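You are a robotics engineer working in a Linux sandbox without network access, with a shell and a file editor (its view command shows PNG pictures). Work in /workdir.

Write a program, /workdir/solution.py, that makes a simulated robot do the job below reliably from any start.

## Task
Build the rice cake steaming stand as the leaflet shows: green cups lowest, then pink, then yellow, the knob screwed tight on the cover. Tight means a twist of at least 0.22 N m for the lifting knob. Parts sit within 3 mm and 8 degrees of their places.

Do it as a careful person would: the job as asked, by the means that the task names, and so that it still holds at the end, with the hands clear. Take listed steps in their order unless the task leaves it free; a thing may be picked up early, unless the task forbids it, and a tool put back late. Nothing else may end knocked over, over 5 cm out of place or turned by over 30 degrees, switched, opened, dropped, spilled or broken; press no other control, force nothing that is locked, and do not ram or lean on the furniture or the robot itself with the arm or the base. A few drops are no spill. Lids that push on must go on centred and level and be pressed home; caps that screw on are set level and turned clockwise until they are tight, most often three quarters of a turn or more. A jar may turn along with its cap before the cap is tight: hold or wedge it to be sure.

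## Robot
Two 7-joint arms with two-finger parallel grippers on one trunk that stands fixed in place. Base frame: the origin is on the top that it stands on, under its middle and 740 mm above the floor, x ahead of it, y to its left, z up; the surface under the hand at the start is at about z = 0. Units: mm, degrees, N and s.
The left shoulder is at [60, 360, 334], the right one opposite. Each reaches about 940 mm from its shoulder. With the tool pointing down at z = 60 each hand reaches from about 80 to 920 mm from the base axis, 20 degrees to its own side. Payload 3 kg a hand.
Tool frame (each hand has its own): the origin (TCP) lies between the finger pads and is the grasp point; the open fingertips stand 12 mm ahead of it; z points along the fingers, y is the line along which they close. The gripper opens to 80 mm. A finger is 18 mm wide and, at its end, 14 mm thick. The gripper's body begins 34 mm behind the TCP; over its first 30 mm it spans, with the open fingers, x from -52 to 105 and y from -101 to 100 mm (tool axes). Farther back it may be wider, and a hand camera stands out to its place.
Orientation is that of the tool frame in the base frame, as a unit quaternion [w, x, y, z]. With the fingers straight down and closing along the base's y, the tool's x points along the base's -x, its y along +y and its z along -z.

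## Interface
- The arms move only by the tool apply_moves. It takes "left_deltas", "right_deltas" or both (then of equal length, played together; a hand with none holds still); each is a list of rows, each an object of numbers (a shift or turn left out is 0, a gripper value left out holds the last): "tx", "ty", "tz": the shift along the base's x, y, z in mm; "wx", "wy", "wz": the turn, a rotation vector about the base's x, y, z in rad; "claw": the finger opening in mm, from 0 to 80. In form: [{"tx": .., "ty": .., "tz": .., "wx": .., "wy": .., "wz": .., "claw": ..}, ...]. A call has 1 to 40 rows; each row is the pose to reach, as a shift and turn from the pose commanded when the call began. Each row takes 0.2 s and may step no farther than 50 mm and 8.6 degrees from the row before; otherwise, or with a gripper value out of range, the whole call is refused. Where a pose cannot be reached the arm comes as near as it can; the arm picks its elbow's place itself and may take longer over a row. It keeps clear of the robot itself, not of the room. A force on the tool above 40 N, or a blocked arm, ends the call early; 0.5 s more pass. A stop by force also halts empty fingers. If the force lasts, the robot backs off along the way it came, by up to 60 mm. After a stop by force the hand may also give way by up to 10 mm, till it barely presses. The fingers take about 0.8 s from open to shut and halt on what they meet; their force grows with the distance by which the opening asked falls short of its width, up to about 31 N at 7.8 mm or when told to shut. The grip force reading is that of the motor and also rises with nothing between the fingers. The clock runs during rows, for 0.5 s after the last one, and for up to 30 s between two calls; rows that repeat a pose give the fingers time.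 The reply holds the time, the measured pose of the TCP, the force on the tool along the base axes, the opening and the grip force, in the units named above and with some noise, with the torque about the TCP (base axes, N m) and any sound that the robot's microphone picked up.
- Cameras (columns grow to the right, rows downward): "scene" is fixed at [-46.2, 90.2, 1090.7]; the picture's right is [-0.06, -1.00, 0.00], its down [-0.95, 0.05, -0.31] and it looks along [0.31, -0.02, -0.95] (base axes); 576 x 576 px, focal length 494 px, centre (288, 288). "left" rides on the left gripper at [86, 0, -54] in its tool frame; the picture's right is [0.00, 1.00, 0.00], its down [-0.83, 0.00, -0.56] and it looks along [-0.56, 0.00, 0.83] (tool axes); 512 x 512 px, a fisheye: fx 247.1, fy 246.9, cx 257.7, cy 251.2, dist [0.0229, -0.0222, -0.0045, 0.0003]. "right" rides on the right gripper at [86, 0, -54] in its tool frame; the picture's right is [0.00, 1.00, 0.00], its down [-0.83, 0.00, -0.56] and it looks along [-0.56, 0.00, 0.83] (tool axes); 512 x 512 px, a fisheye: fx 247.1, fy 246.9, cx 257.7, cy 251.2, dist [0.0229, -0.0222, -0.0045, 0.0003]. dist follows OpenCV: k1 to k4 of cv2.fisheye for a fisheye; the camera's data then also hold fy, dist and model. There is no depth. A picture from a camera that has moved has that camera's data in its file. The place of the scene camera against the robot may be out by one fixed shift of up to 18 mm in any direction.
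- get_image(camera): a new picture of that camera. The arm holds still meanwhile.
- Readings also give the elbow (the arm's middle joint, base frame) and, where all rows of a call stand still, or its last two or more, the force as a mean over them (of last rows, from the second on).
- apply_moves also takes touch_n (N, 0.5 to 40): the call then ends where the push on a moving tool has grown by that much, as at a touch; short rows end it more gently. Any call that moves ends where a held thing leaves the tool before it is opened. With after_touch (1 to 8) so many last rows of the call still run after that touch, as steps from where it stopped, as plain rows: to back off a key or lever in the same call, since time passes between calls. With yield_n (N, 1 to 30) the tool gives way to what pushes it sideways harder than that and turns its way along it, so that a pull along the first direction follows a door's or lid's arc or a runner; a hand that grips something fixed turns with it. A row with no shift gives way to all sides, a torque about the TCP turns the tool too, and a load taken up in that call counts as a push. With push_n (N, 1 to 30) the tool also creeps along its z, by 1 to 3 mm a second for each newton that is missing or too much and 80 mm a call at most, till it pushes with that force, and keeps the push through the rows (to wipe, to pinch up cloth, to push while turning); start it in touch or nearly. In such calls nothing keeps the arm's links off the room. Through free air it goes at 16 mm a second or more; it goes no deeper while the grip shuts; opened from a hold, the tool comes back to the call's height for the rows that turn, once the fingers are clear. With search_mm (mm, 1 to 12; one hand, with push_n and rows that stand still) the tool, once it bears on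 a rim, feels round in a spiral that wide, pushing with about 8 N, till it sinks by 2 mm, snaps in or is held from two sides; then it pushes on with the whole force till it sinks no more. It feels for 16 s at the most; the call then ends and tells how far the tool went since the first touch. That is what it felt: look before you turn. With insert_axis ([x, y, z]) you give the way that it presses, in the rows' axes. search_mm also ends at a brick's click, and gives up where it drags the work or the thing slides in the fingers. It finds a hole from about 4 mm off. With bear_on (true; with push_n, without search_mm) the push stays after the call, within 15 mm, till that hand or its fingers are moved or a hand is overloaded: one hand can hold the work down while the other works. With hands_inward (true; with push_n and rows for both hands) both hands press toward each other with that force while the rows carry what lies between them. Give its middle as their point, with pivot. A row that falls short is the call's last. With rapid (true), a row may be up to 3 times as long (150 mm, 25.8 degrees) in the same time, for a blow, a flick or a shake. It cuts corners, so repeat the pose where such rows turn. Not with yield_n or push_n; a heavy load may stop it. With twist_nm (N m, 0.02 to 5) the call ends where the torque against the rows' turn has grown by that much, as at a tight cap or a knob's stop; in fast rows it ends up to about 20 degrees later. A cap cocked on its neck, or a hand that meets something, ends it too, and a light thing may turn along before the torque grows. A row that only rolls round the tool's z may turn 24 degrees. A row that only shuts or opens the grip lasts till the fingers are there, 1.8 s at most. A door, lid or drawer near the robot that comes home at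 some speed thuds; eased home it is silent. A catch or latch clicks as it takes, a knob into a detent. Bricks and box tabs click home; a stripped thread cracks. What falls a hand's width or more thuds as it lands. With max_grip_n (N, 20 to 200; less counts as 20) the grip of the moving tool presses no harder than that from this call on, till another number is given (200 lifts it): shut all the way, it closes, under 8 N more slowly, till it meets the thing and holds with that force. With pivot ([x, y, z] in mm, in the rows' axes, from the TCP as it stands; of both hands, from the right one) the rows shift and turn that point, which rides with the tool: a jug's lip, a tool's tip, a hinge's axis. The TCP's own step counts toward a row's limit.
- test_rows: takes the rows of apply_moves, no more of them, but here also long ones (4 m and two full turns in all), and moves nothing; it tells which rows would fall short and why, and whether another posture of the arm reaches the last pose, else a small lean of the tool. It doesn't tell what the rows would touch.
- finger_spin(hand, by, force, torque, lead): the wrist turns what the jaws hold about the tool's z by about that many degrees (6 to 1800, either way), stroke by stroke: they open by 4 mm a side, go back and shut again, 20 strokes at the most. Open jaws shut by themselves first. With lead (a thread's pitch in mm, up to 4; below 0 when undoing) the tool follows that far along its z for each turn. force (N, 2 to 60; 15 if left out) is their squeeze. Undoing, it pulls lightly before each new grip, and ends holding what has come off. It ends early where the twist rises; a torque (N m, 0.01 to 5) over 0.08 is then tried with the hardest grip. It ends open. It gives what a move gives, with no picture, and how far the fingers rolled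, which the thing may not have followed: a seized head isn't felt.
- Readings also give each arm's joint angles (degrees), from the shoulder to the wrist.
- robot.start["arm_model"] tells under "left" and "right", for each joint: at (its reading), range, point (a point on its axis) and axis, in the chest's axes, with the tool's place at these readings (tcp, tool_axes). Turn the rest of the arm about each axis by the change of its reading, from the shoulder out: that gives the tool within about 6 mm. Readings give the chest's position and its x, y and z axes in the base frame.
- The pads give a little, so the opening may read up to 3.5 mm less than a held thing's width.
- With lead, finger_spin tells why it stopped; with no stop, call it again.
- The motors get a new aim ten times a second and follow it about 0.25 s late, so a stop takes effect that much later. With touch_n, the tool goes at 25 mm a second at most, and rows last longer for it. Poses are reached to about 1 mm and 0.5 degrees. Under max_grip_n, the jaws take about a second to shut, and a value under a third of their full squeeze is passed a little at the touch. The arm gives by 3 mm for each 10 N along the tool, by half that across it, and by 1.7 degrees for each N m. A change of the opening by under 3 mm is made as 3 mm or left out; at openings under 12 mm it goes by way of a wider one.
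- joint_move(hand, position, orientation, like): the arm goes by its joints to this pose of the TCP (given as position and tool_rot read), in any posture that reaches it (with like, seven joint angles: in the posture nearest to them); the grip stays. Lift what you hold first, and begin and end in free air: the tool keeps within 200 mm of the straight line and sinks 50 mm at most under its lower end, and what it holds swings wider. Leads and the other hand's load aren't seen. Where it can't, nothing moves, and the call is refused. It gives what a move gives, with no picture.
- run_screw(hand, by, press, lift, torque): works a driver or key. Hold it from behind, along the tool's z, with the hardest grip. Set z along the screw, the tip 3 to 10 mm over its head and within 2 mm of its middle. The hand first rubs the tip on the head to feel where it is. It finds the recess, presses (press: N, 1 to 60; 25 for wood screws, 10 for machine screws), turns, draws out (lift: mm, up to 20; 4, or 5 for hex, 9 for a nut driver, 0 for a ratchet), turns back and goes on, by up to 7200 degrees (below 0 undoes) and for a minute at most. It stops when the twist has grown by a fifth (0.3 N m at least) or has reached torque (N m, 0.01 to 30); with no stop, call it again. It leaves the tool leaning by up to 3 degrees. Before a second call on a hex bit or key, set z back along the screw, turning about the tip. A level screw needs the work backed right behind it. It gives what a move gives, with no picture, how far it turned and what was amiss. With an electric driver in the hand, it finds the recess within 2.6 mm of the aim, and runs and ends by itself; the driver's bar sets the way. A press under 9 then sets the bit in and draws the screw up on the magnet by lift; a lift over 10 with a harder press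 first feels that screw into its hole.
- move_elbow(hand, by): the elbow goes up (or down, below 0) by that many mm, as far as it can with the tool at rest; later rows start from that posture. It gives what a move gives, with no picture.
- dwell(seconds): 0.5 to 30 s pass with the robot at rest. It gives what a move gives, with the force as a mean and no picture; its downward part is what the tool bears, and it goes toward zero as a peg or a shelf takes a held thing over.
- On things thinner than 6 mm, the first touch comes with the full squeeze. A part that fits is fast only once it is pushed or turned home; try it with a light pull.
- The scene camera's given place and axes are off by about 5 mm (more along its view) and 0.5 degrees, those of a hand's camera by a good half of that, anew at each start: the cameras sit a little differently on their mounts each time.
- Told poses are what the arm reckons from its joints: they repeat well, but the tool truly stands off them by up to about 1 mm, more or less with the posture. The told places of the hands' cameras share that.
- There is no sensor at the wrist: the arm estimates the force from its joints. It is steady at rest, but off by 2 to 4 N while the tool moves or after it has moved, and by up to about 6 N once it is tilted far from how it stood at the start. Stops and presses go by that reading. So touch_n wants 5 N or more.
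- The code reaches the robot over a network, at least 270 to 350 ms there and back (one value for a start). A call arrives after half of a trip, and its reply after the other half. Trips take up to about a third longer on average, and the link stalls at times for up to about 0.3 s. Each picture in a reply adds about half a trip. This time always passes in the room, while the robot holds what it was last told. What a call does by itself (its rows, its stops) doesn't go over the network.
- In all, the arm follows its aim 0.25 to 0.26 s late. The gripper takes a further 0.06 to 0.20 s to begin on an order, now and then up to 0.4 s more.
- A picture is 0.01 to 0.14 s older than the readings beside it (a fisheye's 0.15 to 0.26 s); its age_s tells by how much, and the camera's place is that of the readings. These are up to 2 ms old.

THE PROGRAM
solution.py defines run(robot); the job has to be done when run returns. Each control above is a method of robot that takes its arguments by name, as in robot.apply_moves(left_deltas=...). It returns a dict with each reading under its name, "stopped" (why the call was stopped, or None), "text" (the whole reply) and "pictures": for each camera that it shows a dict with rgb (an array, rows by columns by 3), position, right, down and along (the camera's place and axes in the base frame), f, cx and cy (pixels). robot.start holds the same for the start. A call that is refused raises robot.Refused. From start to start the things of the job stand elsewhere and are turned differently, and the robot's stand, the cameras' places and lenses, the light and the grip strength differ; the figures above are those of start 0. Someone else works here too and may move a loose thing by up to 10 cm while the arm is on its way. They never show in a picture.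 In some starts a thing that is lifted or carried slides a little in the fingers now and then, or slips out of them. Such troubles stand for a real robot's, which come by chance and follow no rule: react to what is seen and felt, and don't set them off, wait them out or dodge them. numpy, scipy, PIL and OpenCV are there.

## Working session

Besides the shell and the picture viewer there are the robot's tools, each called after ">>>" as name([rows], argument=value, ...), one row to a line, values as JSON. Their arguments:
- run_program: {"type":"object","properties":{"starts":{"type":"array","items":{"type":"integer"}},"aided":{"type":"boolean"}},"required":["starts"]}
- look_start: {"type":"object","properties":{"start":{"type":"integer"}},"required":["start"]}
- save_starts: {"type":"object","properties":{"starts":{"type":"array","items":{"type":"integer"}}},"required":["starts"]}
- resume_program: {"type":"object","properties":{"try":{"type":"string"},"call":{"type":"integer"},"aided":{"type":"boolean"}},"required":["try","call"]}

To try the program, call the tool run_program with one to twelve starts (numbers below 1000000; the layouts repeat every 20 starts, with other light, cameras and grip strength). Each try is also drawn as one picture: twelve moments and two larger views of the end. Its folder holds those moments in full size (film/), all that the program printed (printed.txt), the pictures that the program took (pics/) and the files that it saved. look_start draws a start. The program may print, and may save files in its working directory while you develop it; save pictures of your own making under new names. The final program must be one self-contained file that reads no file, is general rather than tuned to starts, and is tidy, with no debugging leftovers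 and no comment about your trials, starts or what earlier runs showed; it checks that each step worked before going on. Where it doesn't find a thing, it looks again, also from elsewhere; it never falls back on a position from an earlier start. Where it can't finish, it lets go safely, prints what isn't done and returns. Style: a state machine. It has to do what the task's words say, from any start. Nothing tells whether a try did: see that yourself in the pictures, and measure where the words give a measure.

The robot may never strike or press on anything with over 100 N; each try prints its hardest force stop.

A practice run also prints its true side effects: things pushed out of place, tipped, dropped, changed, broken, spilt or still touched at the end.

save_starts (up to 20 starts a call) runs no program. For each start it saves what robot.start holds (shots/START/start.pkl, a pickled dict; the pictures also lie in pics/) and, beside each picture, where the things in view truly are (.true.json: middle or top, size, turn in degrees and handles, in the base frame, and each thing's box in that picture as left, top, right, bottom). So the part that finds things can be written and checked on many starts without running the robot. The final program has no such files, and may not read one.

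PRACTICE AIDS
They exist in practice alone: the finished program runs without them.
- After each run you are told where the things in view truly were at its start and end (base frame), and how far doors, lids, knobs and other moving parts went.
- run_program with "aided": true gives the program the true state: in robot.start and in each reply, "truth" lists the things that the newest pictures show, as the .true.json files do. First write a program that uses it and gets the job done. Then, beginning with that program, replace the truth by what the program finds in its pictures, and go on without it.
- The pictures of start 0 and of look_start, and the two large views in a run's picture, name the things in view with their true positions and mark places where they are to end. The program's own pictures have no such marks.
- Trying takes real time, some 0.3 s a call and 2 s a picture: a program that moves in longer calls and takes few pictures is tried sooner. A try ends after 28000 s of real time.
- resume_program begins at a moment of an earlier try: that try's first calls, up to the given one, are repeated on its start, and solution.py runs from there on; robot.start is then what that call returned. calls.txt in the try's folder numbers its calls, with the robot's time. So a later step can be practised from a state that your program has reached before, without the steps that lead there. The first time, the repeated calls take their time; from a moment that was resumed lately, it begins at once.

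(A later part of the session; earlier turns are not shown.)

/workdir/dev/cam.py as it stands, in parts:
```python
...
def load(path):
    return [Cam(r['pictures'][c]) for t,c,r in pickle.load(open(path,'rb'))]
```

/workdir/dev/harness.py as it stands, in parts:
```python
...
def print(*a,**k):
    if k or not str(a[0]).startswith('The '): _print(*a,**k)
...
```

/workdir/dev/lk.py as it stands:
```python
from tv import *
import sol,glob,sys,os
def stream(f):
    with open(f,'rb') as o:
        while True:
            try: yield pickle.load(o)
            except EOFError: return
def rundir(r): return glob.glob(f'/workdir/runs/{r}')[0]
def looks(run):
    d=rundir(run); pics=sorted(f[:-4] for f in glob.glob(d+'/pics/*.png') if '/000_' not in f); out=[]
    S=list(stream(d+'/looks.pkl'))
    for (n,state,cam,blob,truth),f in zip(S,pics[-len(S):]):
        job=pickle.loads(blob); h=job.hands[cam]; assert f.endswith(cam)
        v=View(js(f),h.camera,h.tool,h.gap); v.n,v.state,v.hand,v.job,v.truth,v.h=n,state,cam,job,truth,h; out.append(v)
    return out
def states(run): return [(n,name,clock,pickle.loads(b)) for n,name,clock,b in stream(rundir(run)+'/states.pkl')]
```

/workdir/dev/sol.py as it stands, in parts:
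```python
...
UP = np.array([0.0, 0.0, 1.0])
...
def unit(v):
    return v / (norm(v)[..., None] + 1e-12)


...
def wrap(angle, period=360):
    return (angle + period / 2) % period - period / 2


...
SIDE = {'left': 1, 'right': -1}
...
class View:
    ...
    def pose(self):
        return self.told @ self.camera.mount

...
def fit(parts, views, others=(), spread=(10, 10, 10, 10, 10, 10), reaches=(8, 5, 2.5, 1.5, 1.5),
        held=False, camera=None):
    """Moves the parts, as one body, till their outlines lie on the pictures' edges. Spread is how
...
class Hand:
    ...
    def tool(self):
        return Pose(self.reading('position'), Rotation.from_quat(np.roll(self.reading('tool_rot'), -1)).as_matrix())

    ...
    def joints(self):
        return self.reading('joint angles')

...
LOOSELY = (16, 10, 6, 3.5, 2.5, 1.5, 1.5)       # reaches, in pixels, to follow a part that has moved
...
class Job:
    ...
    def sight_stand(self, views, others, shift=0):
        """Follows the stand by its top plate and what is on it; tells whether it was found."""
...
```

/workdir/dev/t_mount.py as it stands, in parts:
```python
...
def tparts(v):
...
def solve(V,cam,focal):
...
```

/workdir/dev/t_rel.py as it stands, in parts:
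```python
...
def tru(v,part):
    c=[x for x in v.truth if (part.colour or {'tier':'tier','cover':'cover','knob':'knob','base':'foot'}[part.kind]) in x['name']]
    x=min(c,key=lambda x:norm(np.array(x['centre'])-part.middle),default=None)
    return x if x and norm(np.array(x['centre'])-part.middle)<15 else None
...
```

```bash
cd /workdir/dev; cat > t_rel2.py <<'E'
from t_mount import *
from t_rel import tru
for run in sys.argv[1:]:
    L=looks(run); cams={}
    for h in SIDE:
        cam=L[-1].job.hands[h].camera; V=[v for v in L if v.hand==h and v.state in('calibrate','survey','approach','inspect','orient')][:40]
        m=cam.mount
        for v in V: v.camera=cam; v.P=tparts(v)
        solve(V,cam,0); cams[h]=(m,cam.mount)
    o=[]
    for v in L:
        if v.state!='carry' or v.h.load.kind!='cup': continue
        job,h=v.job,v.h; line=f'{v.n}{v.hand[0]} q6={h.joints[5]:.0f}'; poses=[p.pose for p in job.stack]; fw=unit(-h.tool.R[:,0]*[1,1,0]); B=np.array([fw,np.cross(UP,fw)])
        for m in cams[v.hand]:
            v.camera.mount=m
            for p,q in zip(job.stack,poses): p.pose=q
            c=h.carried; fit([c],[v],(),(5,1,5,1,8,8),LOOSELY,held=True)
            job.sight_stand([v],[*job.parts,c]); t=[p for p in job.stack if p.kind=='tier'][-1]
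            a,b=tru(v,c),tru(v,t)
            if a and b:
                ea,eb=c.middle-a['centre'],t.middle-b['centre']; dy=wrap(t.pose.yaw-b['yaw'],90)
                seat=(c.pose.p-t.pose.p)*[1,1,0]; rel=ea-eb-np.cross(UP,seat)*np.radians(dy)
                line+=f' | cup{np.round(B@ea,1)} dz{ea[2]:.1f} tier{np.round(B@eb,1)} dz{eb[2]:.1f} rel{np.round(B@rel,1)}'
        o.append(line)
    print(run,*o[-9:],sep='\n')
E
python3 t_rel2.py 024_start0 024_start9 024_start4
```

```text
024_start0
215r q6=1 | cup[-0.1  0.1] dz-1.0 tier[ 0.3 -0.2] dz-0.0 rel[-0.4  0.7] | cup[0.2 0.8] dz-0.1 tier[ 0.3 -0.2] dz0.6 rel[-0.2  1.4]
270r q6=31 | cup[-3.2  0.2] dz-0.1 tier[-0.9 -0.2] dz-0.3 rel[-2.3  0.3] | cup[-3.1  0.4] dz0.8 tier[-1.  -0.2] dz0.5 rel[-2.   0.6]
323r q6=73 | cup[-0.8  0.8] dz-1.3 tier[-0.1  0.9] dz-0.7 rel[-0.8 -0. ] | cup[-1.   0.8] dz-0.3 tier[-0.2  0.9] dz-0.1 rel[-0.9  0. ]
341r q6=73 | cup[-2.5  0.3] dz-1.0 tier[-0.1  1.2] dz-0.8 rel[-2.4 -1.6] | cup[-2.5  0.4] dz0.0 tier[-0.2  1.2] dz-0.1 rel[-2.4 -1.5]
361r q6=8 | cup[-0.8  0. ] dz-0.9 tier[ 1.3 -0.5] dz-0.2 rel[-2.1  1.2] | cup[-0.8  0.2] dz0.1 tier[ 2.3 -1. ] dz0.2 rel[-3.1  1.7]
366r q6=7 | cup[-0.6  0.3] dz-1.0 tier[1.  0.5] dz-0.1 rel[-1.6 -0. ] | cup[-0.4  0.5] dz-0.1 tier[0.9 0.5] dz0.7 rel[-1.3  0.3]
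371r q6=7 | cup[-0.8  0.9] dz-0.7 tier[1.4 0.1] dz0.0 rel[-2.2  1. ] | cup[-0.6  1.1] dz0.3 tier[1.3 0.1] dz0.8 rel[-1.9  1.3]
376r q6=7 | cup[0.3 0.5] dz-0.6 tier[1.2 0.3] dz-0.1 rel[-0.9  0. ] | cup[0.3 0.7] dz0.4 tier[1.1 0.3] dz0.7 rel[-0.8  0.3]
396r q6=42 | cup[-0.3 -0.2] dz-1.2 tier[-0.4 -1. ] dz-0.3 rel[0.1 0.4] | cup[-0.4 -0.1] dz-0.2 tier[-0.5 -0.9] dz0.4 rel[0.1 0.6]
024_start9
133r q6=28 | cup[-1.6  0.5] dz0.3 tier[ 0.3 -0.4] dz-0.4 rel[-1.9  1. ] | cup[-1.9  0.3] dz1.1 tier[-0.2 -0.7] dz0.4 rel[-1.8  1.2]
196l q6=-13 | cup[-2.1  0. ] dz-0.1 tier[1.1 1. ] dz-0.2 rel[-3.2 -1.7] | cup[-2.9 -0.5] dz0.5 tier[-0.1  0.3] dz0.5 rel[-2.9 -1.4]
201l q6=-14 | cup[0. 0.] dz-1.2 tier[ 1.5 -0.1] dz-0.2 rel[-1.4  0. ] | cup[-1.9 -0.2] dz-0.2 tier[ 0.3 -0.7] dz0.5 rel[-2.1  0.7]
206l q6=-14 | cup[ 0.2 -0.2] dz-1.0 tier[ 1.4 -0.1] dz-0.4 rel[-1.3 -0.6] | cup[-1.1 -0.7] dz-0.2 tier[ 0.2 -0.8] dz0.3 rel[-1.3 -0.2]
211l q6=-13 | cup[0.6 0.1] dz-0.8 tier[0.8 1. ] dz-0.2 rel[-0.3 -1.2] | cup[-0.6 -0.5] dz-0.0 tier[-0.4  0.3] dz0.4 rel[-0.2 -0.9]
216l q6=-13 | cup[-0.3  0.3] dz-0.8 tier[0.8 0.9] dz-0.3 rel[-1.1 -0.6] | cup[-1.   0.1] dz-0.2 tier[-0.4  0.2] dz0.4 rel[-0.6 -0. ]
221l q6=-14 | cup[-0.1  0.8] dz-1.2 tier[0.6 0.9] dz-0.4 rel[-0.8 -0.1] | cup[-1.7  0.3] dz-0.3 tier[-0.6  0.2] dz0.2 rel[-1.1  0.2]
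226l q6=-14 | cup[ 0.2 -0.3] dz-0.6 tier[ 1.4 -0. ] dz-0.4 rel[-1.2 -0.2] | cup[-0.1 -0.4] dz-0.2 tier[ 0.2 -0.7] dz0.2 rel[-0.2  0.5]
231l q6=-13 | cup[ 0.3 -0.3] dz-0.6 tier[0.7 0.7] dz-0.2 rel[-0.5 -1.5] | cup[-0.4 -0.6] dz-0.0 tier[-0.5  0. ] dz0.4 rel[ 0. -1.]
024_start4
247r q6=70 | cup[-2.5  0.5] dz0.2 tier[ 0.5 -1. ] dz-0.9 rel[-3.2  2.4] | cup[-2.4  0.3] dz1.3 tier[ 1.1 -0.8] dz-0.6 rel[-3.8  2.5]
264r q6=64 | cup[-1.5 -0. ] dz-0.6 tier[0.9 0.7] dz-1.2 rel[-2.4 -0.7] | cup[-1.6 -0.2] dz0.5 tier[0.8 0.5] dz-0.3 rel[-2.4 -0.7]
307r q6=4 | cup[-0.3 -0.4] dz-1.6 tier[0.6 0.4] dz-0.3 rel[-1.  -0.3] | cup[-0.4 -0.5] dz-0.5 tier[0.8 0.4] dz0.4 rel[-1.3 -0.2]
328l q6=58 | cup[-1.7 -0.2] dz-0.0 tier[ 1.1 -0.2] dz-0.1 rel[-2.8  0.2] | cup[-1.8 -0.2] dz0.5 tier[ 1.2 -0.6] dz0.1 rel[-3.   0.2]
373r q6=69 | cup[0.5 0.2] dz-1.6 tier[ 0.7 -1. ] dz-0.7 rel[-0.9  1.8] | cup[0.5 0. ] dz-0.5 tier[ 0.8 -0.8] dz-0.3 rel[-1.   1.4]
390r q6=69 | cup[0.3 0.1] dz-2.0 tier[ 0.1 -0. ] dz-0.8 rel[ 0.2 -0.1] | cup[ 0.3 -0.1] dz-0.9 tier[ 0.1 -0.2] dz0.1 rel[0.2 0. ]
410r q6=10 | cup[ 0.  -0.8] dz-0.8 tier[ 0.5 -0.5] dz-1.1 rel[-0.4  0.1] | cup[-0.2 -0.9] dz0.4 tier[ 0.5 -0.8] dz-0.3 rel[-0.7  0.5]
415r q6=10 | cup[-0.8 -1.1] dz-0.7 tier[ 1.  -0.4] dz-1.3 rel[-1.8 -0.9] | cup[-0.9 -1.2] dz0.4 tier[ 1.3 -0.7] dz-0.6 rel[-2.2 -0.7]
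420r q6=11 | cup[-0.8 -0.3] dz-1.7 tier[ 0.8 -0.3] dz-1.3 rel[-1.6 -0.1] | cup[-1.2 -0.3] dz-0.5 tier[ 1.  -0.6] dz-0.6 rel[-2.2  0.3]
```

```bash
cd /workdir/dev; wc -l src/*; cat src/10_base.py src/20_arm.py
```

```text
  189 src/10_base.py
   83 src/20_arm.py
   98 src/30_room.py
  346 src/40_vision.py
  183 src/45_find.py
  289 src/50_hand.py
  111 src/55_grasps.py
  536 src/60_job.py
 1835 total
"""Builds the rice cake steaming stand: three tiers of cups on a square rod, cover and knob.

Lengths are in mm, angles in degrees, forces in N; poses are in the robot's base frame.
"""
import itertools
from contextlib import suppress
from dataclasses import dataclass, replace
from functools import cached_property, partial

import cv2
import numpy as np
from scipy.spatial.distance import cdist
from scipy.spatial.transform import Rotation

# ---------------------------------------------------------------- the kit and the bench

COLOURS = ('green', 'pink', 'yellow')           # from the lowest tier up
PLATES = ('tier', 'cover')
FLAT = ('base', *PLATES)
LEAFLET = [('base', ''), *(sort for colour in COLOURS for sort in [('tier', '')] + [('cup', colour)] * 4),
           ('cover', ''), ('knob', '')]
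SOLIDS = {                                      # cylinders along a part: radius, from, to
    'base': ((60.5, 0, 7), (13.4, 7, 22), (6, 22, 174.5), (3, 174.5, 183.5)),
    'tier': ((73.8, 0, 3), (10.9, 3, 44)),
    'cover': ((73.8, 0, 3), (10.9, 3, 22)),
    'cup': ((15.5, 0, 12), (21.85, 12, 30)),
    'knob': ((8.6, 0, 13.7), (16.5, 13.7, 26)),
}
HEIGHT = {kind: solids[-1][2] for kind, solids in SOLIDS.items()}
WIDTH = {kind: max(solid[0] for solid in solids) for kind, solids in SOLIDS.items()}
COLLAR, PLATE, CUP_FOOT, THREAD = 22, 3, 12, 7
ROD_HALF, ROD_CHAMFER, BORE_HALF, SEAT_RADIUS = 5.0, 3.0, 5.45, 17.2
SEATS = np.array([[x, y, 0] for x, y in ((1, 1), (-1, 1), (-1, -1), (1, -1))]) * 48 / np.sqrt(2)
BOARD_TOP, BOARD_HALF = 14.0, np.array([161.0, 413.0])
UP = np.array([0.0, 0.0, 1.0])


# ---------------------------------------------------------------- geometry

def norm(v):
    return np.sqrt(np.einsum('...i,...i', v, v))


def unit(v):
    return v / (norm(v)[..., None] + 1e-12)


def turn(vector):
    """The rotation by a rotation vector in degrees."""
    return cv2.Rodrigues(np.radians(np.asarray(vector, float)))[0]


def turn_of(R):
    """The rotation vector of a rotation, in degrees."""
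    return Rotation.from_matrix(R).as_rotvec(degrees=True)


def about_z(angle):
    c, s = np.cos(np.radians(angle)), np.sin(np.radians(angle))
    o = np.zeros_like(c)
    return np.stack([c, -s, o, s, c, o, o, o, o + 1], -1).reshape(np.shape(c) + (3, 3))


def about_y(angle):
    c, s = np.cos(np.radians(angle)), np.sin(np.radians(angle))
    o = np.zeros_like(c)
    return np.stack([c, o, s, o, o + 1, o, -s, o, c], -1).reshape(np.shape(c) + (3, 3))


def swing(a, b):
    """The shortest rotation that takes the direction a to b."""
    axis = np.cross(a, b)
    return turn(unit(axis) * np.degrees(np.arctan2(norm(axis), a @ b)))


def bearing(v):
    return np.degrees(np.arctan2(v[1], v[0]))


def wrap(angle, period=360):
    return (angle + period / 2) % period - period / 2


def spokes(count):
    """Level unit vectors, evenly spread."""
    a = (np.arange(count) + 0.5) * 2 * np.pi / count
    return np.c_[np.cos(a), np.sin(a), 0 * a]


@dataclass(eq=False)
class Pose:
    p: np.ndarray
    R: np.ndarray

    def __matmul__(self, other):
        return Pose(self.p + self.R @ other.p, self.R @ other.R)

    def __add__(self, shift):
        return Pose(self.p + shift, self.R)

    def inverse(self):
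        return Pose(-self.p @ self.R, self.R.T)

    def place(self, points):
        return self.p + points @ self.R.T

    def local(self, points):
        return (points - self.p) @ self.R

    @property
    def axis(self):
        return self.R[:, 2]

    @property
    def tilt(self):
        return np.degrees(np.arccos(np.clip(self.R[2, 2], -1, 1)))

    @property
    def yaw(self):
        return bearing((swing(self.axis, UP) @ self.R)[:, 0])


def level(x, y, z, yaw=0.0):
    return Pose(np.array([x, y, z], float), about_z(yaw))


def name_of(sort):
    return ' '.join(sort[::-1]).strip()


@dataclass(eq=False)
class Part:
    """A piece of the kit; its pose has the origin under its middle and z along its axis."""
    kind: str
    pose: Pose
    colour: str = ''
    checked: bool = False       # whether it is certain which way up it lies
    shifts: int = 0             # how often it has been put aside

    @property
    def sort(self):
        return self.kind, self.colour

    @property
    def name(self):
        return name_of(self.sort)

    @property
    def middle(self):
        return self.pose.p + self.pose.axis * HEIGHT[self.kind] / 2

    def skin(self, spacing):
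        """Points on the part's surface, in its own axes."""
        rings = []
        for radius, low, high in SOLIDS[self.kind]:
            radii = np.arange(radius, 0, -1.5 * spacing) if radius > 20 else [radius]
            heights = np.linspace(low, high, 2 + int((high - low) / spacing))
            for r, z in {*((radius, z) for z in heights), *((r, high) for r in radii)}:
                rings.append(r * spokes(max(6, int(6.3 * r / spacing))) + z * UP)
        return np.concatenate(rings)

    def underside(self):
        """The height of its lowest point."""
        slope = np.sin(np.radians(self.pose.tilt))
        return min(self.pose.p[2] + z * self.pose.axis[2] - radius * slope
                   for radius, *ends in SOLIDS[self.kind] for z in ends)

    def hides(self, points, eye, margin=0.0, own=False):
        """Tells for each point whether the part lies between it and the eye. Points of its own
        are not hidden by the cylinder that they belong to."""
        start = self.pose.local(points)
        way = self.pose.local(eye) - start
        rise = np.where(np.abs(way[:, 2]) < 1e-6, 1e-6, way[:, 2])
        nearest = -(start[:, :2] * way[:, :2]).sum(1) / ((way[:, :2] ** 2).sum(1) + 1e-9)
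        hidden = np.zeros(len(points), bool)
        for radius, low, high in SOLIDS[self.kind]:
            a, b = (low - margin - start[:, 2]) / rise, (high + margin - start[:, 2]) / rise
            a, b = np.maximum(np.minimum(a, b), 0), np.minimum(np.maximum(a, b), 1)
            at = start[:, :2] + np.clip(nearest, a, b)[:, None] * way[:, :2]
            within = (norm(start[:, :2]) < radius + 0.1) & (np.abs(2 * start[:, 2] - low - high) < high - low + 0.2)
            hidden |= (a < b) & (norm(at) < radius + margin) & ~(own & within)
        return hidden


def apart(a, b):
    """The room between two parts, seen from above."""
    return norm((a.middle - b.middle)[:2]) - WIDTH[a.kind] - WIDTH[b.kind]


# ---------------------------------------------------------------- the arms

SIDE = {'left': 1, 'right': -1}
SHOULDER = {hand: np.array([60.0, 360.0 * side, 334.0]) for hand, side in SIDE.items()}
MIRROR = {'left': np.array([-1, 1, -1, 1, -1, 1, -1.0]), 'right': np.ones(7)}
LIMITS = np.array([[-164, 164], [-99, 99], [-164, 164], [6, 174], [-164, 164], [-33, 179],
                   [-209, 119.0]])
CAMERA_AT = np.array([86, 0, -54.0])            # in the tool's axes
CAMERA_LOOKS = unit(np.array([-0.56, 0, 0.83]))
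BODY = np.array([                               # boxes in the tool's axes: two opposite corners
    [[-19, -102, -62], [19, 102, -34]], [[-31, -103, -126], [31, 103, -62]],
    [[-53, -22, -86], [-25, 22, -43]], [[76, -14, -78], [104, 14, -46]],
    [[25, -10, -102], [85, 10, -64]]], float)
FINGER = np.array([[[-9, 0, -4], [9, 16, 12]], [[-10, 0, -16], [10, 21, -4]],
                   [[-10.5, 0, -34], [10.5, 26.5, -16]]], float)
BALLS = [np.array(balls, float) for balls in (   # that fill the right arm, link by link: x, y, z, radius
    [[0, 72, 0, 58], [0, -72, 0, 58]],
    [[-82, 0, -200, 64], [-82, 0, -110, 64], [-50, 0, -40, 62], [0, 55, 0, 60], [0, -55, 0, 60]],
    [[0, 0, -295, 64], [0, 0, -220, 62], [0, 45, -170, 50], [0, 80, -110, 42], [0, 82, -55, 45],
     [0, 80, 0, 52], [0, 0, 0, 60]],
    [[0, 0, -245, 55], [0, 0, -207, 58], [0, 0, -150, 52]])]
CORNERS = np.array(list(itertools.product((0, 1), repeat=3)))


def tool_axes(heading, lean=0.0):
    """Fingers down, then leant forward along the heading, which lowers the camera."""
    return about_z(heading) @ about_y(-lean) @ np.diag([-1.0, 1, -1])


def finger_boxes(gap):
    one = FINGER + [0, gap / 2, 0]
    return np.concatenate([one, np.sort(one * [1, -1, 1], axis=1)])


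def corners(boxes):
    return boxes[:, CORNERS, [0, 1, 2]]


def chain(hand, joints):
    """Positions and axes of the shoulder, elbow, wrist and tool, for rows of joint angles."""
    q = np.moveaxis(np.asarray(joints, float) * MIRROR[hand], -1, 0)
    turret = about_z(q[0])
    upper = turret @ about_y(q[1]) @ about_z(q[2])
    elbow = SHOULDER[hand] + upper @ [82.5, 0, 316]
    wrist = elbow + upper @ about_y(q[3]) @ [-82.5, 0, 384]
    lower = upper @ about_y(q[3]) @ about_z(q[4])
    flange = lower @ about_y(q[5])
    return (SHOULDER[hand], turret), (elbow, upper), (wrist, lower), (wrist + flange @ [-88, 0, 207], flange @ about_z(q[6]))


def forward(hand, joints):
    return chain(hand, joints)[-1]


def inverse(hand, pose):
    """All postures that reach a pose, over a grid of angles of the last joint."""
    q7 = np.arange(LIMITS[6, 0] + 1, LIMITS[6, 1], 1.0) * MIRROR[hand][6]
    R6 = pose.R @ about_z(-q7)
    reach = np.einsum('nji,nj->ni', R6, SHOULDER[hand] - pose.p + R6 @ [-88, 0, 207])
    upper, lower = np.hypot(82.5, 316), np.hypot(82.5, 384)
    with np.errstate(invalid='ignore'):
        q4 = np.degrees(np.arccos((norm(reach) ** 2 - upper ** 2 - lower ** 2) / (2 * upper * lower))
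                        + np.arctan2(82.5, 316) + np.arctan2(82.5, 384))
        back = about_y(-q4) @ [-82.5, 0, -316] + [82.5, 0, -384]
        spread = np.arccos(back[:, 2] / np.hypot(reach[:, 0], reach[:, 2]))
    found = []
    for wrist_way, shoulder_way in itertools.product((1, -1), repeat=2):
        q6 = np.degrees(np.arctan2(-reach[:, 0], reach[:, 2]) + wrist_way * spread)
        q5 = bearing(back.T) - bearing(np.einsum('nij,nj->in', about_y(q6), reach))
        R3 = R6 @ about_y(-q6) @ about_z(-q5) @ about_y(-q4)
        q1 = bearing(shoulder_way * R3[:, :, 2].T)
        q2 = shoulder_way * np.degrees(np.arccos(np.clip(R3[:, 2, 2], -1, 1)))
        q3 = bearing(shoulder_way * (R3[:, 2] * [-1, 1, 1]).T)
        found.append(np.c_[wrap(np.c_[q1, q2, q3, q4, q5, q6]), q7] * MIRROR[hand])
    found = np.concatenate(found)
    return found[slack(found) > 0]


def slack(joints):
    """How far the nearest joint is from its limit."""
    return np.minimum(joints - LIMITS[:, 0], LIMITS[:, 1] - joints).min(-1)
```

```bash
cd /workdir/dev; cat src/30_room.py src/40_vision.py
```

```text
# ---------------------------------------------------------------- the room

SELF_ROOM = 33                  # that the robot keeps between its own links


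class Room:
    """The furniture, placed by the wooden board, and the distance that an arm keeps from it."""

    def __init__(self, board, tripod, doubt=0.0):
        self.board, self.tripod, self.doubt = np.asarray(board, float), tripod, doubt
        x, y = self.board
        slope = np.linspace([x + 172, 0, 0], [x + 322, 0, 262], 22)
        self.leaflet = (slope[:, None] + np.linspace([0, y - 492, 0], [0, y - 64, 0], 30)).reshape(-1, 3)
        self.posts = [(x + 245, y + side * (760 - doubt), 90, 520) for side in (1, -1)]     # x, y, radius, top
        self.posts += [(0, 0, 55, 2000), (55, 0, 40, 120), (*tripod[:2], 60, 2000)]
        self.walls = x + 360, y - 865 + doubt, y + 865 - doubt

    def floor(self, points, margin=0.0):
        on_board = (np.abs(points[..., :2] - self.board) < BOARD_HALF + margin).all(-1)
        return BOARD_TOP * on_board

    def free_of_walls(self, points):
        """The distance of points from the walls and from the things that stand like posts."""
        x, y, z = np.moveaxis(points, -1, 0)
        gaps = [np.maximum(self.walls[0] - x, z - 300), y - self.walls[1], self.walls[2] - y]
        gaps += [np.maximum(np.hypot(x - px, y - py) - radius, z - top) for px, py, radius, top in self.posts]
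        return np.min(gaps, axis=0)


def box_distance(points, boxes):
    points = np.ascontiguousarray(points.T)
    beyond = np.maximum(boxes[:, 0, :, None] - points, points - boxes[:, 1, :, None])
    return (np.sqrt((np.maximum(beyond, 0) ** 2).sum(1)) + np.minimum(beyond.max(1), 0)).min(initial=1e3)


def cylinder_distance(points, radius, low, high):
    aside, beyond = norm(points[:, :2]) - radius, np.maximum(low - points[:, 2], points[:, 2] - high)
    return (np.hypot(np.maximum(aside, 0), np.maximum(beyond, 0))
            + np.minimum(np.maximum(aside, beyond), 0)).min(initial=1e3)


def links(hand, joints):
    """Balls that fill an arm from its shoulder to its gripper: centres and radii."""
    centres = [p[..., None, :] + np.einsum('...ij,nj->...ni', R, balls[:, :3] * [1, -SIDE[hand], 1])
               for (p, R), balls in zip(chain(hand, joints), BALLS)]
    return np.concatenate(centres, -2), np.concatenate(BALLS)[:, 3]


class Obstacles:
    """All that one arm and its load have to keep clear of."""

    def __init__(self, room, parts, other_hand, other_joints, gap, load=None):
        self.room, self.load = room, load
        self.boxes = np.concatenate([BODY, finger_boxes(gap)])
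        self.points = np.concatenate([room.leaflet] + [x.pose.place(x.skin(7)) for x in parts])
        self.tall = self.points[self.points[:, 2] > 60][::4]
        self.hull = corners(self.boxes).reshape(-1, 3)
        self.load_hull = load.pose.place(load.skin(15)) if load else np.zeros((0, 3))
        columns = [(s[0], s[1], z) for s in SHOULDER.values() for z in np.arange(0, 340, 20)]
        self.columns = np.array(columns), np.interp(np.array(columns)[:, 2], (100, 170, 260, 320), (84, 92, 92, 110))
        centres, radii = links(other_hand, other_joints)
        gripper = np.array([[0, -65, -60], [0, 65, -60], [0, 0, -30], [60, 0, -70]])
        gripper = Pose(*forward(other_hand, other_joints)).place(gripper)
        self.other = np.r_[centres, gripper], np.r_[radii, [62.0] * 4] + SELF_ROOM

    def for_tool(self, tool, load_too=True):
        """The clearance of the gripper and of what it holds from things, the bench aside."""
        near = tool.local(self.points[norm(self.points - tool.p) < 240])
        gap = min(box_distance(near, self.boxes), cylinder_distance(near, 52, -260, -100))
        hull = self.hull
        if self.load and load_too:
            local = self.load.pose.local(near)
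            gap = min(gap, *(cylinder_distance(local, *solid) for solid in SOLIDS[self.load.kind]))
            hull = np.r_[hull, self.load_hull]
        hull = tool.place(hull)
        for centres, radii in (self.columns, self.other):
            gap = min(gap, (cdist(hull, centres) - radii).min())
        return min(gap, self.room.free_of_walls(hull).min())

    def over_bench(self, tool):
        """The gripper's height over the table or the board."""
        hull = tool.place(self.hull)
        return (hull[:, 2] - self.room.floor(hull, 6)).min()

    def lowest(self, tool):
        return tool.place(np.r_[self.hull, self.load_hull])[:, 2].min()

    def for_arm(self, hand, joints):
        """The clearance of the arm's links, for rows of joint angles."""
        centres, radii = links(hand, joints)
        centres, radii = centres[..., 2:, :], radii[2:]
        gaps = np.minimum(self.room.free_of_walls(centres), centres[..., 2] - 30)
        gaps = np.minimum(gaps, norm(centres[..., None, :] - self.tall).min(-1)) - 14
        gaps = np.minimum(gaps, (norm(centres[..., None, :] - self.other[0]) - self.other[1]).min(-1))
        own = (norm(centres[..., -5:, None, :] - self.columns[0]) - self.columns[1]).min(-1) - SELF_ROOM
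        return np.minimum((gaps - radii).min(-1), (own - radii[-5:]).min(-1))


# ---------------------------------------------------------------- pictures

WOOD = np.array([0.32, -0.34])                  # the board's log red/green and blue/green
CUP_HEM, CUP_TOE, KNOB_ROUND = 2.5, 6.0, 2.0    # radii of rounded edges
CUP_MOUTH, CUP_LINING = 19.35, 16.5             # inner radius, and the top of the steel inside
KNOB_NECK = 8.0                                 # above which the knob widens


class Camera:
    """What has been learnt about a hand's camera: its seat on the mount and its colour cast."""

    def __init__(self):
        self.mount = Pose(np.zeros(3), np.eye(3))
        self.wood = WOOD
        self.brightness = 100.0

    def balance(self, view):
        """Takes the board's wood as the colour reference."""
        sample = view.smooth[60:260, 100:410].reshape(-1, 3)
        chroma = np.log(sample[:, [0, 2]] / sample[:, [1]])
        for radius in (0.13, 0.11, 0.09, 0.08, 0.08):
            near = norm(chroma - self.wood) < radius
            if near.any():
                self.wood = np.median(chroma[near], axis=0)
                self.brightness = np.median(sample[near, 1])


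class View:
    """A fisheye picture from a hand, with the tool's pose and opening at the time."""

    def __init__(self, picture, camera, tool, gap):
        u, _, v = np.linalg.svd(np.array([picture[k] for k in ('right', 'down', 'along')]).T)
        self.told = Pose(np.array(picture['position'], float), u @ v)
        self.focal = np.array([picture['f'], picture['fy']])
        self.centre = np.array([picture['cx'], picture['cy']]) - 0.5
        self.warp = np.r_[picture['dist'][::-1], 1]
        self.rgb = picture['rgb'].astype(np.float32)
        self.camera, self.tool, self.gap = camera, tool, gap
        self.tints = {}

    @property
    def pose(self):
        return self.told @ self.camera.mount

    def project(self, points):
        v = self.pose.local(points)
        off = norm(v[..., :2]) + 1e-9
        angle = np.arctan2(off, v[..., 2])
        scale = angle * np.polyval(self.warp, np.minimum(angle, 1.3) ** 2) / off
        return v[..., :2] * scale[..., None] * self.focal + self.centre

    def rays(self, pixels):
        v = (pixels - self.centre) / self.focal
        angle = off = norm(v) + 1e-9
        for _ in range(4):
            angle = off / np.polyval(self.warp, np.minimum(angle, 1.3) ** 2)
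        local = np.concatenate([v * (np.sin(angle) / off)[..., None], np.cos(angle)[..., None]], -1)
        return local @ self.pose.R.T

    @cached_property
    def smooth(self):
        return cv2.GaussianBlur(self.rgb, (0, 0), 0.7) + 4

    @cached_property
    def light(self):
        """Brightness and two colour differences, in linear light, where blur leaves edges in place."""
        mix = np.array([[0.58, 0.58, 0.58], [1.8, -1.8, 0], [0.7, 0.7, -1.4]], np.float32)
        return cv2.transform((self.rgb + 8) ** 2, mix)

    def contrast(self, lines):
        """The light along lines of pixels, scaled so that steps count in the shade as well."""
        profile = read(self.light, lines)
        return 7.5 * profile / (profile[..., :1].mean(1, keepdims=True) + 1) ** 0.75

    @cached_property
    def frame(self):
        """Where the picture shows neither the lens's rim nor the gripper's body."""
        rows, columns = np.indices(self.rgb.shape[:2])
        mask = (np.hypot(columns - self.centre[0], rows - self.centre[1]) < 258).astype(np.uint8)
        mask[:2] = mask[-2:] = mask[:, :2] = mask[:, -2:] = 0
        edge = np.linspace([19, -103, -33], [19, 103, -33], 15)
        body = np.r_[self.project(self.tool.place(edge)), [[512, 512], [0, 512]]]
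        cv2.fillPoly(mask, [body.round().astype(np.int32)], 0)
        return mask

    @cached_property
    def open(self):
        """Where it doesn't show the fingers either."""
        mask = self.frame.copy()
        for box in corners(finger_boxes(self.gap)):
            self.paint(mask, self.tool.place(box), 0, 2)
        return mask

    def shows(self, points):
        pixels = self.project(points)
        between = np.abs(self.tool.local(points)[:, 1]) < self.gap / 2 - 1
        return np.where(between, read(self.frame, pixels), read(self.open, pixels)) > 0

    def paint(self, mask, points, value, grow=0):
        hull = cv2.convexHull(self.project(points).round().astype(np.int32))
        cv2.fillConvexPoly(mask, hull, value)
        if grow:
            cv2.polylines(mask, [hull], True, value, 2 * grow)

    def cover(self, mask, part, value, grow=0):
        """Paints the part's silhouette into a mask."""
        for radius, low, high in SOLIDS[part.kind]:
            ring = radius * spokes(32)
            points = part.pose.place(np.r_[ring + low * UP, ring + high * UP])
            ahead = unit(self.pose.local(points))[:, 2] > 0.2
            if ahead.sum() > 2:
                self.paint(mask, points[ahead], value, grow)

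    def tint(self, name):
        """How much each pixel looks like a material, from 0 to 1."""
        if not self.tints:
            red, green, blue = np.moveaxis(np.log(self.smooth), -1, 0)
            red, blue = red - green - self.camera.wood[0], blue - green - self.camera.wood[1]
            rosy, pale = (red + blue) * 0.707, (blue - red) * 0.707

            def ramp(value, low, high):
                return np.clip((value - low) / (high - low), 0, 1).astype(np.float32)

            leafy = ramp(-rosy, 0.1, 0.28)
            steel = ramp(pale, 0.24, 0.36) * ramp(np.abs(rosy), 0.2, 0.12)
            shade = self.smooth[..., 1] / self.camera.brightness
            self.tints = {
                'pink': ramp(rosy, 0.03, 0.15), 'green': leafy * ramp(pale, 0.03, 0.12),
                'yellow': leafy * ramp(pale, 0.12, 0.03), 'steel': steel,
                'black': np.maximum(steel * ramp(shade, 1.25, 0.95), ramp(shade, 0.5, 0.3) * ramp(np.abs(rosy), 0.35, 0.25)),
                'wood': ramp(pale, 0.15, 0.07) * ramp(np.abs(rosy + 0.01), 0.15, 0.09)}
        return self.tints[name]


def read(image, pixels):
    """Samples an image at an array of pixel positions."""
    shape = pixels.shape[:-1] + image.shape[2:]
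    if not pixels.size:
        return np.zeros(shape, image.dtype)
    return cv2.remap(image, pixels.astype(np.float32).reshape(len(pixels), -1, 2), None, cv2.INTER_LINEAR).reshape(shape)


def material(part):
    return part.colour or ('black' if part.kind == 'knob' else 'steel')


# ---------------------------------------------------------------- fitting parts to pictures

def outline(part, eye):
    """The edges of a part that an eye could see: points, tangents, outward directions, and
    whether the part's material ends there."""
    eye = part.pose.local(eye)
    found = []

    def add(points, along, outward, ends):
        found.append(np.c_[points, np.broadcast_to(along, points.shape),
                           np.broadcast_to(outward, points.shape), np.full(len(points), ends)])

    def crease(radius, z, facing, count, ends=True, sign=1, centre=0):
        if facing * (eye[2] - z) > 0:
            out = spokes(count)
            add(centre + radius * out + z * UP, np.cross(UP, out), sign * out, ends)

    def rounded(radius, z, facing, fillet, count):
        out = spokes(count)
        core = (radius - fillet) * out + (z - facing * fillet) * UP
        normal = unit(np.cross(np.cross(UP, out), eye - core))
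        normal *= np.sign(((out + facing * UP) * normal).sum(1))[:, None]
        on = ((normal * out).sum(1) > 0) & (normal[:, 2] * facing > 0)
        add((core + fillet * normal)[on], np.cross(UP, out)[on], normal[on], True)

    def flanks(radius, low, high, count, ends=True):
        if norm(eye[:2]) > 1.2 * radius:
            for side in (1, -1):
                out = about_z(bearing(eye) + side * np.degrees(np.arccos(radius / norm(eye[:2]))))[:, 0]
                add(np.linspace(radius * out + low * UP, radius * out + high * UP, count), UP, out, ends)

    def square(half, z, facing):
        if facing * (eye[2] - z) > 0:
            for out in spokes(4) @ about_z(45):
                along = np.cross(UP, out)
                add(half * (out + np.linspace(-0.6, 0.6, 5)[:, None] * along) + z * UP, along, out, False)

    (inner, _, step), (outer, _, top) = SOLIDS[part.kind][:2]
    if part.kind == 'cup':
        rounded(outer, top, 1, 0.5, 48)
        rounded(outer, step, -1, CUP_HEM, 48)
        rounded(inner, 0, -1, CUP_TOE, 36)
        flanks(outer, step + 2, top - 1, 6)
        flanks(inner, CUP_TOE + 1, step - 1, 3)
        if eye[2] - top > 0.25 * norm(eye[:2]):
            crease(CUP_MOUTH, top, 1, 36, False, -1)
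    elif part.kind == 'knob':
        rounded(outer, top, 1, KNOB_ROUND, 40)
        rounded(outer, step, -1, 0.5, 40)
        rounded(inner, 0, -1, 0.5, 24)
        flanks(outer, step + 1, top - KNOB_ROUND, 4)
        flanks(inner, 1, KNOB_NECK, 4)
    elif part.kind == 'base':
        crease(inner, step, 1, 72)
        crease(outer, top, 1, 24, False)
        shoulder = SOLIDS['base'][2][2]
        posts = ROD_HALF * np.sqrt(2) * spokes(4)
        aside = wrap(bearing((posts - eye).T) - bearing(-eye))
        for post in posts[[aside.argmin(), aside.argmax()]]:
            add(np.linspace(post + (top + 6) * UP, post + (shoulder - 6) * UP, 28), UP, unit(post), False)
        if eye[2] - shoulder > 2 * norm(eye[:2]):
            square(ROD_HALF, shoulder - ROD_CHAMFER, 1)
        flanks(3, shoulder + 1, HEIGHT['base'] - 1, 4, False)
        crease(3, HEIGHT['base'], 1, 12, False)
    else:
        for z, facing in ((PLATE, 1), (0, -1)):
            crease(inner, z, facing, 72)
            for seat in SEATS if part.kind == 'tier' else ():
                crease(SEAT_RADIUS, z, facing, 20, sign=-1, centre=seat)
        crease(outer, top, 1, 20, False)
        square(BORE_HALF, top, 1)
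        square(BORE_HALF, 0, -1)
    rows = np.concatenate(found)
    R = part.pose.R.T
    return part.pose.place(rows[:, :3]), rows[:, 3:6] @ R, rows[:, 6:9] @ R, rows[:, 9] > 0


def trace(view, part, others=()):
    """The part's outline as far as the view shows it: points, tangents, pixels, outward
    normals in the picture and whether the material ends there."""
    eye = view.pose.p
    points, along, outward, ends = outline(part, eye)
    pixels, ahead, outside = view.project(np.stack([points, points + along / 4, points + outward / 4]))
    normals = unit((ahead - pixels)[:, ::-1] * [1, -1])
    normals *= np.sign(((outside - pixels) * normals).sum(1))[:, None]
    seen = view.shows(points) & ~part.hides(points, eye, -1.2, True)
    ends = ends & ~part.hides(points, 2 * points - eye, -1.2, True)
    for other in others:
        if other is not part and in_line(eye, other, part):
            seen &= ~other.hides(points + 4 * unit(eye - points), eye, 1.0)
    return points[seen], along[seen], pixels[seen], normals[seen], ends[seen]


def in_line(eye, a, b):
    """Whether two parts may overlap as the eye sees them."""
    ways = np.array([a.middle, b.middle]) - eye
    sizes = np.array([np.hypot(WIDTH[x.kind], HEIGHT[x.kind] / 2) for x in (a, b)])
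    apart = np.arccos(np.clip(unit(ways).prod(0).sum(), -1, 1))
    return apart < np.arcsin(np.minimum(sizes / norm(ways), 1)).sum()


def find_edges(view, part, others, reach):
    """Looks for the picture's edge across each outline point: by the material where the
    reach is long, else by contrast. Gives the points and the planes of sight through the edges."""
    points, along, pixels, normals, ends = trace(view, part, others)
    if len(points) == 0:
        return points, points
    step = 0.5 if reach > 3 else 0.25
    offsets = np.arange(-reach - 2, reach + 2.01, step)
    lines = pixels[:, None] + offsets[:, None] * normals[:, None]
    sideways = (normals[:, ::-1] * [1, -1])[:, None]
    sample = partial(read, view.tint(material(part))) if reach > 3 else view.contrast
    profile = sum(sample(lines + k * sideways) for k in (-1, 0, 1)) / 3
    taps = np.arange(-2, 2.01, step)
    kernel = taps * np.exp(-0.5 * (taps / 0.7) ** 2)
    slope = cv2.filter2D(profile, -1, (kernel / (kernel @ taps))[None], borderType=cv2.BORDER_REPLICATE)
    strength, least = (-slope * ends[:, None], 0.08) if reach > 3 else (norm(slope), 4.0)
    before, here, after = strength[:, :-2], strength[:, 1:-1], strength[:, 2:]
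    peaks = np.where((here >= before) & (here > after) & (here > least), here, 0)
    peaks = peaks * np.exp(-0.5 * (offsets[1:-1] / reach) ** 2) * (np.abs(offsets[1:-1]) <= reach)
    best = np.arange(len(points)), peaks.argmax(1)
    bend = np.minimum(before[best] - 2 * here[best] + after[best], -1e-6)
    shift = offsets[1:-1][best[1]] + step * (before[best] - after[best]) / (2 * bend)
    good = peaks[best] > 0
    sight = view.rays((pixels + shift[:, None] * normals)[good])
    return points[good], unit(np.cross(sight, along[good]))


def fit(parts, views, others=(), spread=(10, 10, 10, 10, 10, 10), reaches=(8, 5, 2.5, 1.5, 1.5),
        held=False, camera=None):
    """Moves the parts, as one body, till their outlines lie on the pictures' edges. Spread is how
    far they may be from where they were thought to be, in shift and turn, along the tool's axes
    for a held part. With a camera, its seat on the mount is found as well."""
    axes = views[0].tool.R if held else np.eye(3)
    stiffness = 1 / np.r_[spread, 10, 10, 10, 1, 1, 1] ** 2
    moved = np.zeros(12)
    for reach in reaches:
        rows, errors, pivot = [np.zeros((0, 12))], [np.zeros(0)], parts[0].middle
        for view, part in itertools.product(views, parts):
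            points, planes = find_edges(view, part, others, reach)
            sight = points - view.pose.p
            planes = planes * (view.focal[0] / norm(sight))[:, None]
            row = np.zeros((len(points), 12))
            row[:, :6] = np.c_[planes @ axes, np.radians(np.cross(points - pivot, planes)) @ axes]
            if camera:
                row[:, 6:] = -np.c_[planes @ view.pose.R, np.radians(np.cross(sight, planes)) @ view.pose.R]
            rows.append(row)
            errors.append((planes * sight).sum(1))
        rows, errors = np.concatenate(rows), np.concatenate(errors)
        change, tolerance = np.zeros(12), max(0.35, reach / 5)
        for scale in (3, 2, 1, 1, 1):
            weight = 1 / (1 + ((errors + rows @ change) / (scale * tolerance)) ** 2) / (4 * tolerance) ** 2
            change = -np.linalg.solve((rows.T * weight) @ rows + np.diag(stiffness),
                                      (rows.T * weight) @ errors + stiffness * moved)
        moved += change
        for part in parts:
            part.pose = Pose(pivot + axes @ change[:3], turn(axes @ change[3:6])) @ (part.pose + -pivot)
        if camera:
            camera.mount = camera.mount @ Pose(change[6:9], turn(change[9:]))


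def support(part, views, others=()):
    """The share of the part's visible outline at which its material does end, and the number
    of outline points that this rests on."""
    marks = []
    for view in views:
        points, _, pixels, normals, ends = trace(view, part, others)
        if ends.any():
            across = np.array([-2.2, -1.2, -0.6, 0.6, 1.4, 2.4])[:, None] * normals[ends, None]
            values = read(view.tint(material(part)), pixels[ends, None] + across)
            marks.append(np.clip(1.8 * (values[:, :3].max(1) - values[:, 3:].min(1)), 0, 1))
    marks = np.concatenate(marks) if marks else np.zeros(0)
    return marks.sum() / max(len(marks), 1), len(marks)


def resemblance(part, views, others=()):
    """How well the part's material fills its silhouette and no more, from 0 to 1."""
    grid = np.mgrid[-1:1:31j, -1:1:31j, 0:1].reshape(3, -1).T
    disc = grid[norm(grid) <= 1] * 1.15 * np.hypot(WIDTH[part.kind], HEIGHT[part.kind] / 2)
    wrong = area = 1.0
    for view in views:
        eye = view.pose.p
        ways = part.middle + disc @ swing(UP, unit(part.middle - eye)).T - eye
        pixels = view.project(eye + ways)
        expected = silhouette = part.hides(eye + 3 * ways, eye)
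        counts = view.shows(eye + ways)
        start, rays = part.pose.local(eye), ways @ part.pose.R
        if part.kind == 'cup' and start[2] > HEIGHT['cup']:
            mouth, lining = (norm((start + rays * (z - start[2]) / (rays[:, 2:] + 1e-9))[:, :2]) < CUP_MOUTH
                             for z in (HEIGHT['cup'], CUP_LINING))
            counts &= ~mouth | lining
            expected = silhouette & ~mouth
        for other in others:
            if other is not part and in_line(eye, other, part):
                counts &= ~other.hides(eye + np.where(silhouette, 1, 3)[:, None] * ways, eye, 1.0)
        wrong += np.abs(read(view.tint(material(part)), pixels) - expected)[counts].sum()
        area += (silhouette & counts).sum()
    return max(0.0, 1 - wrong / area)
```

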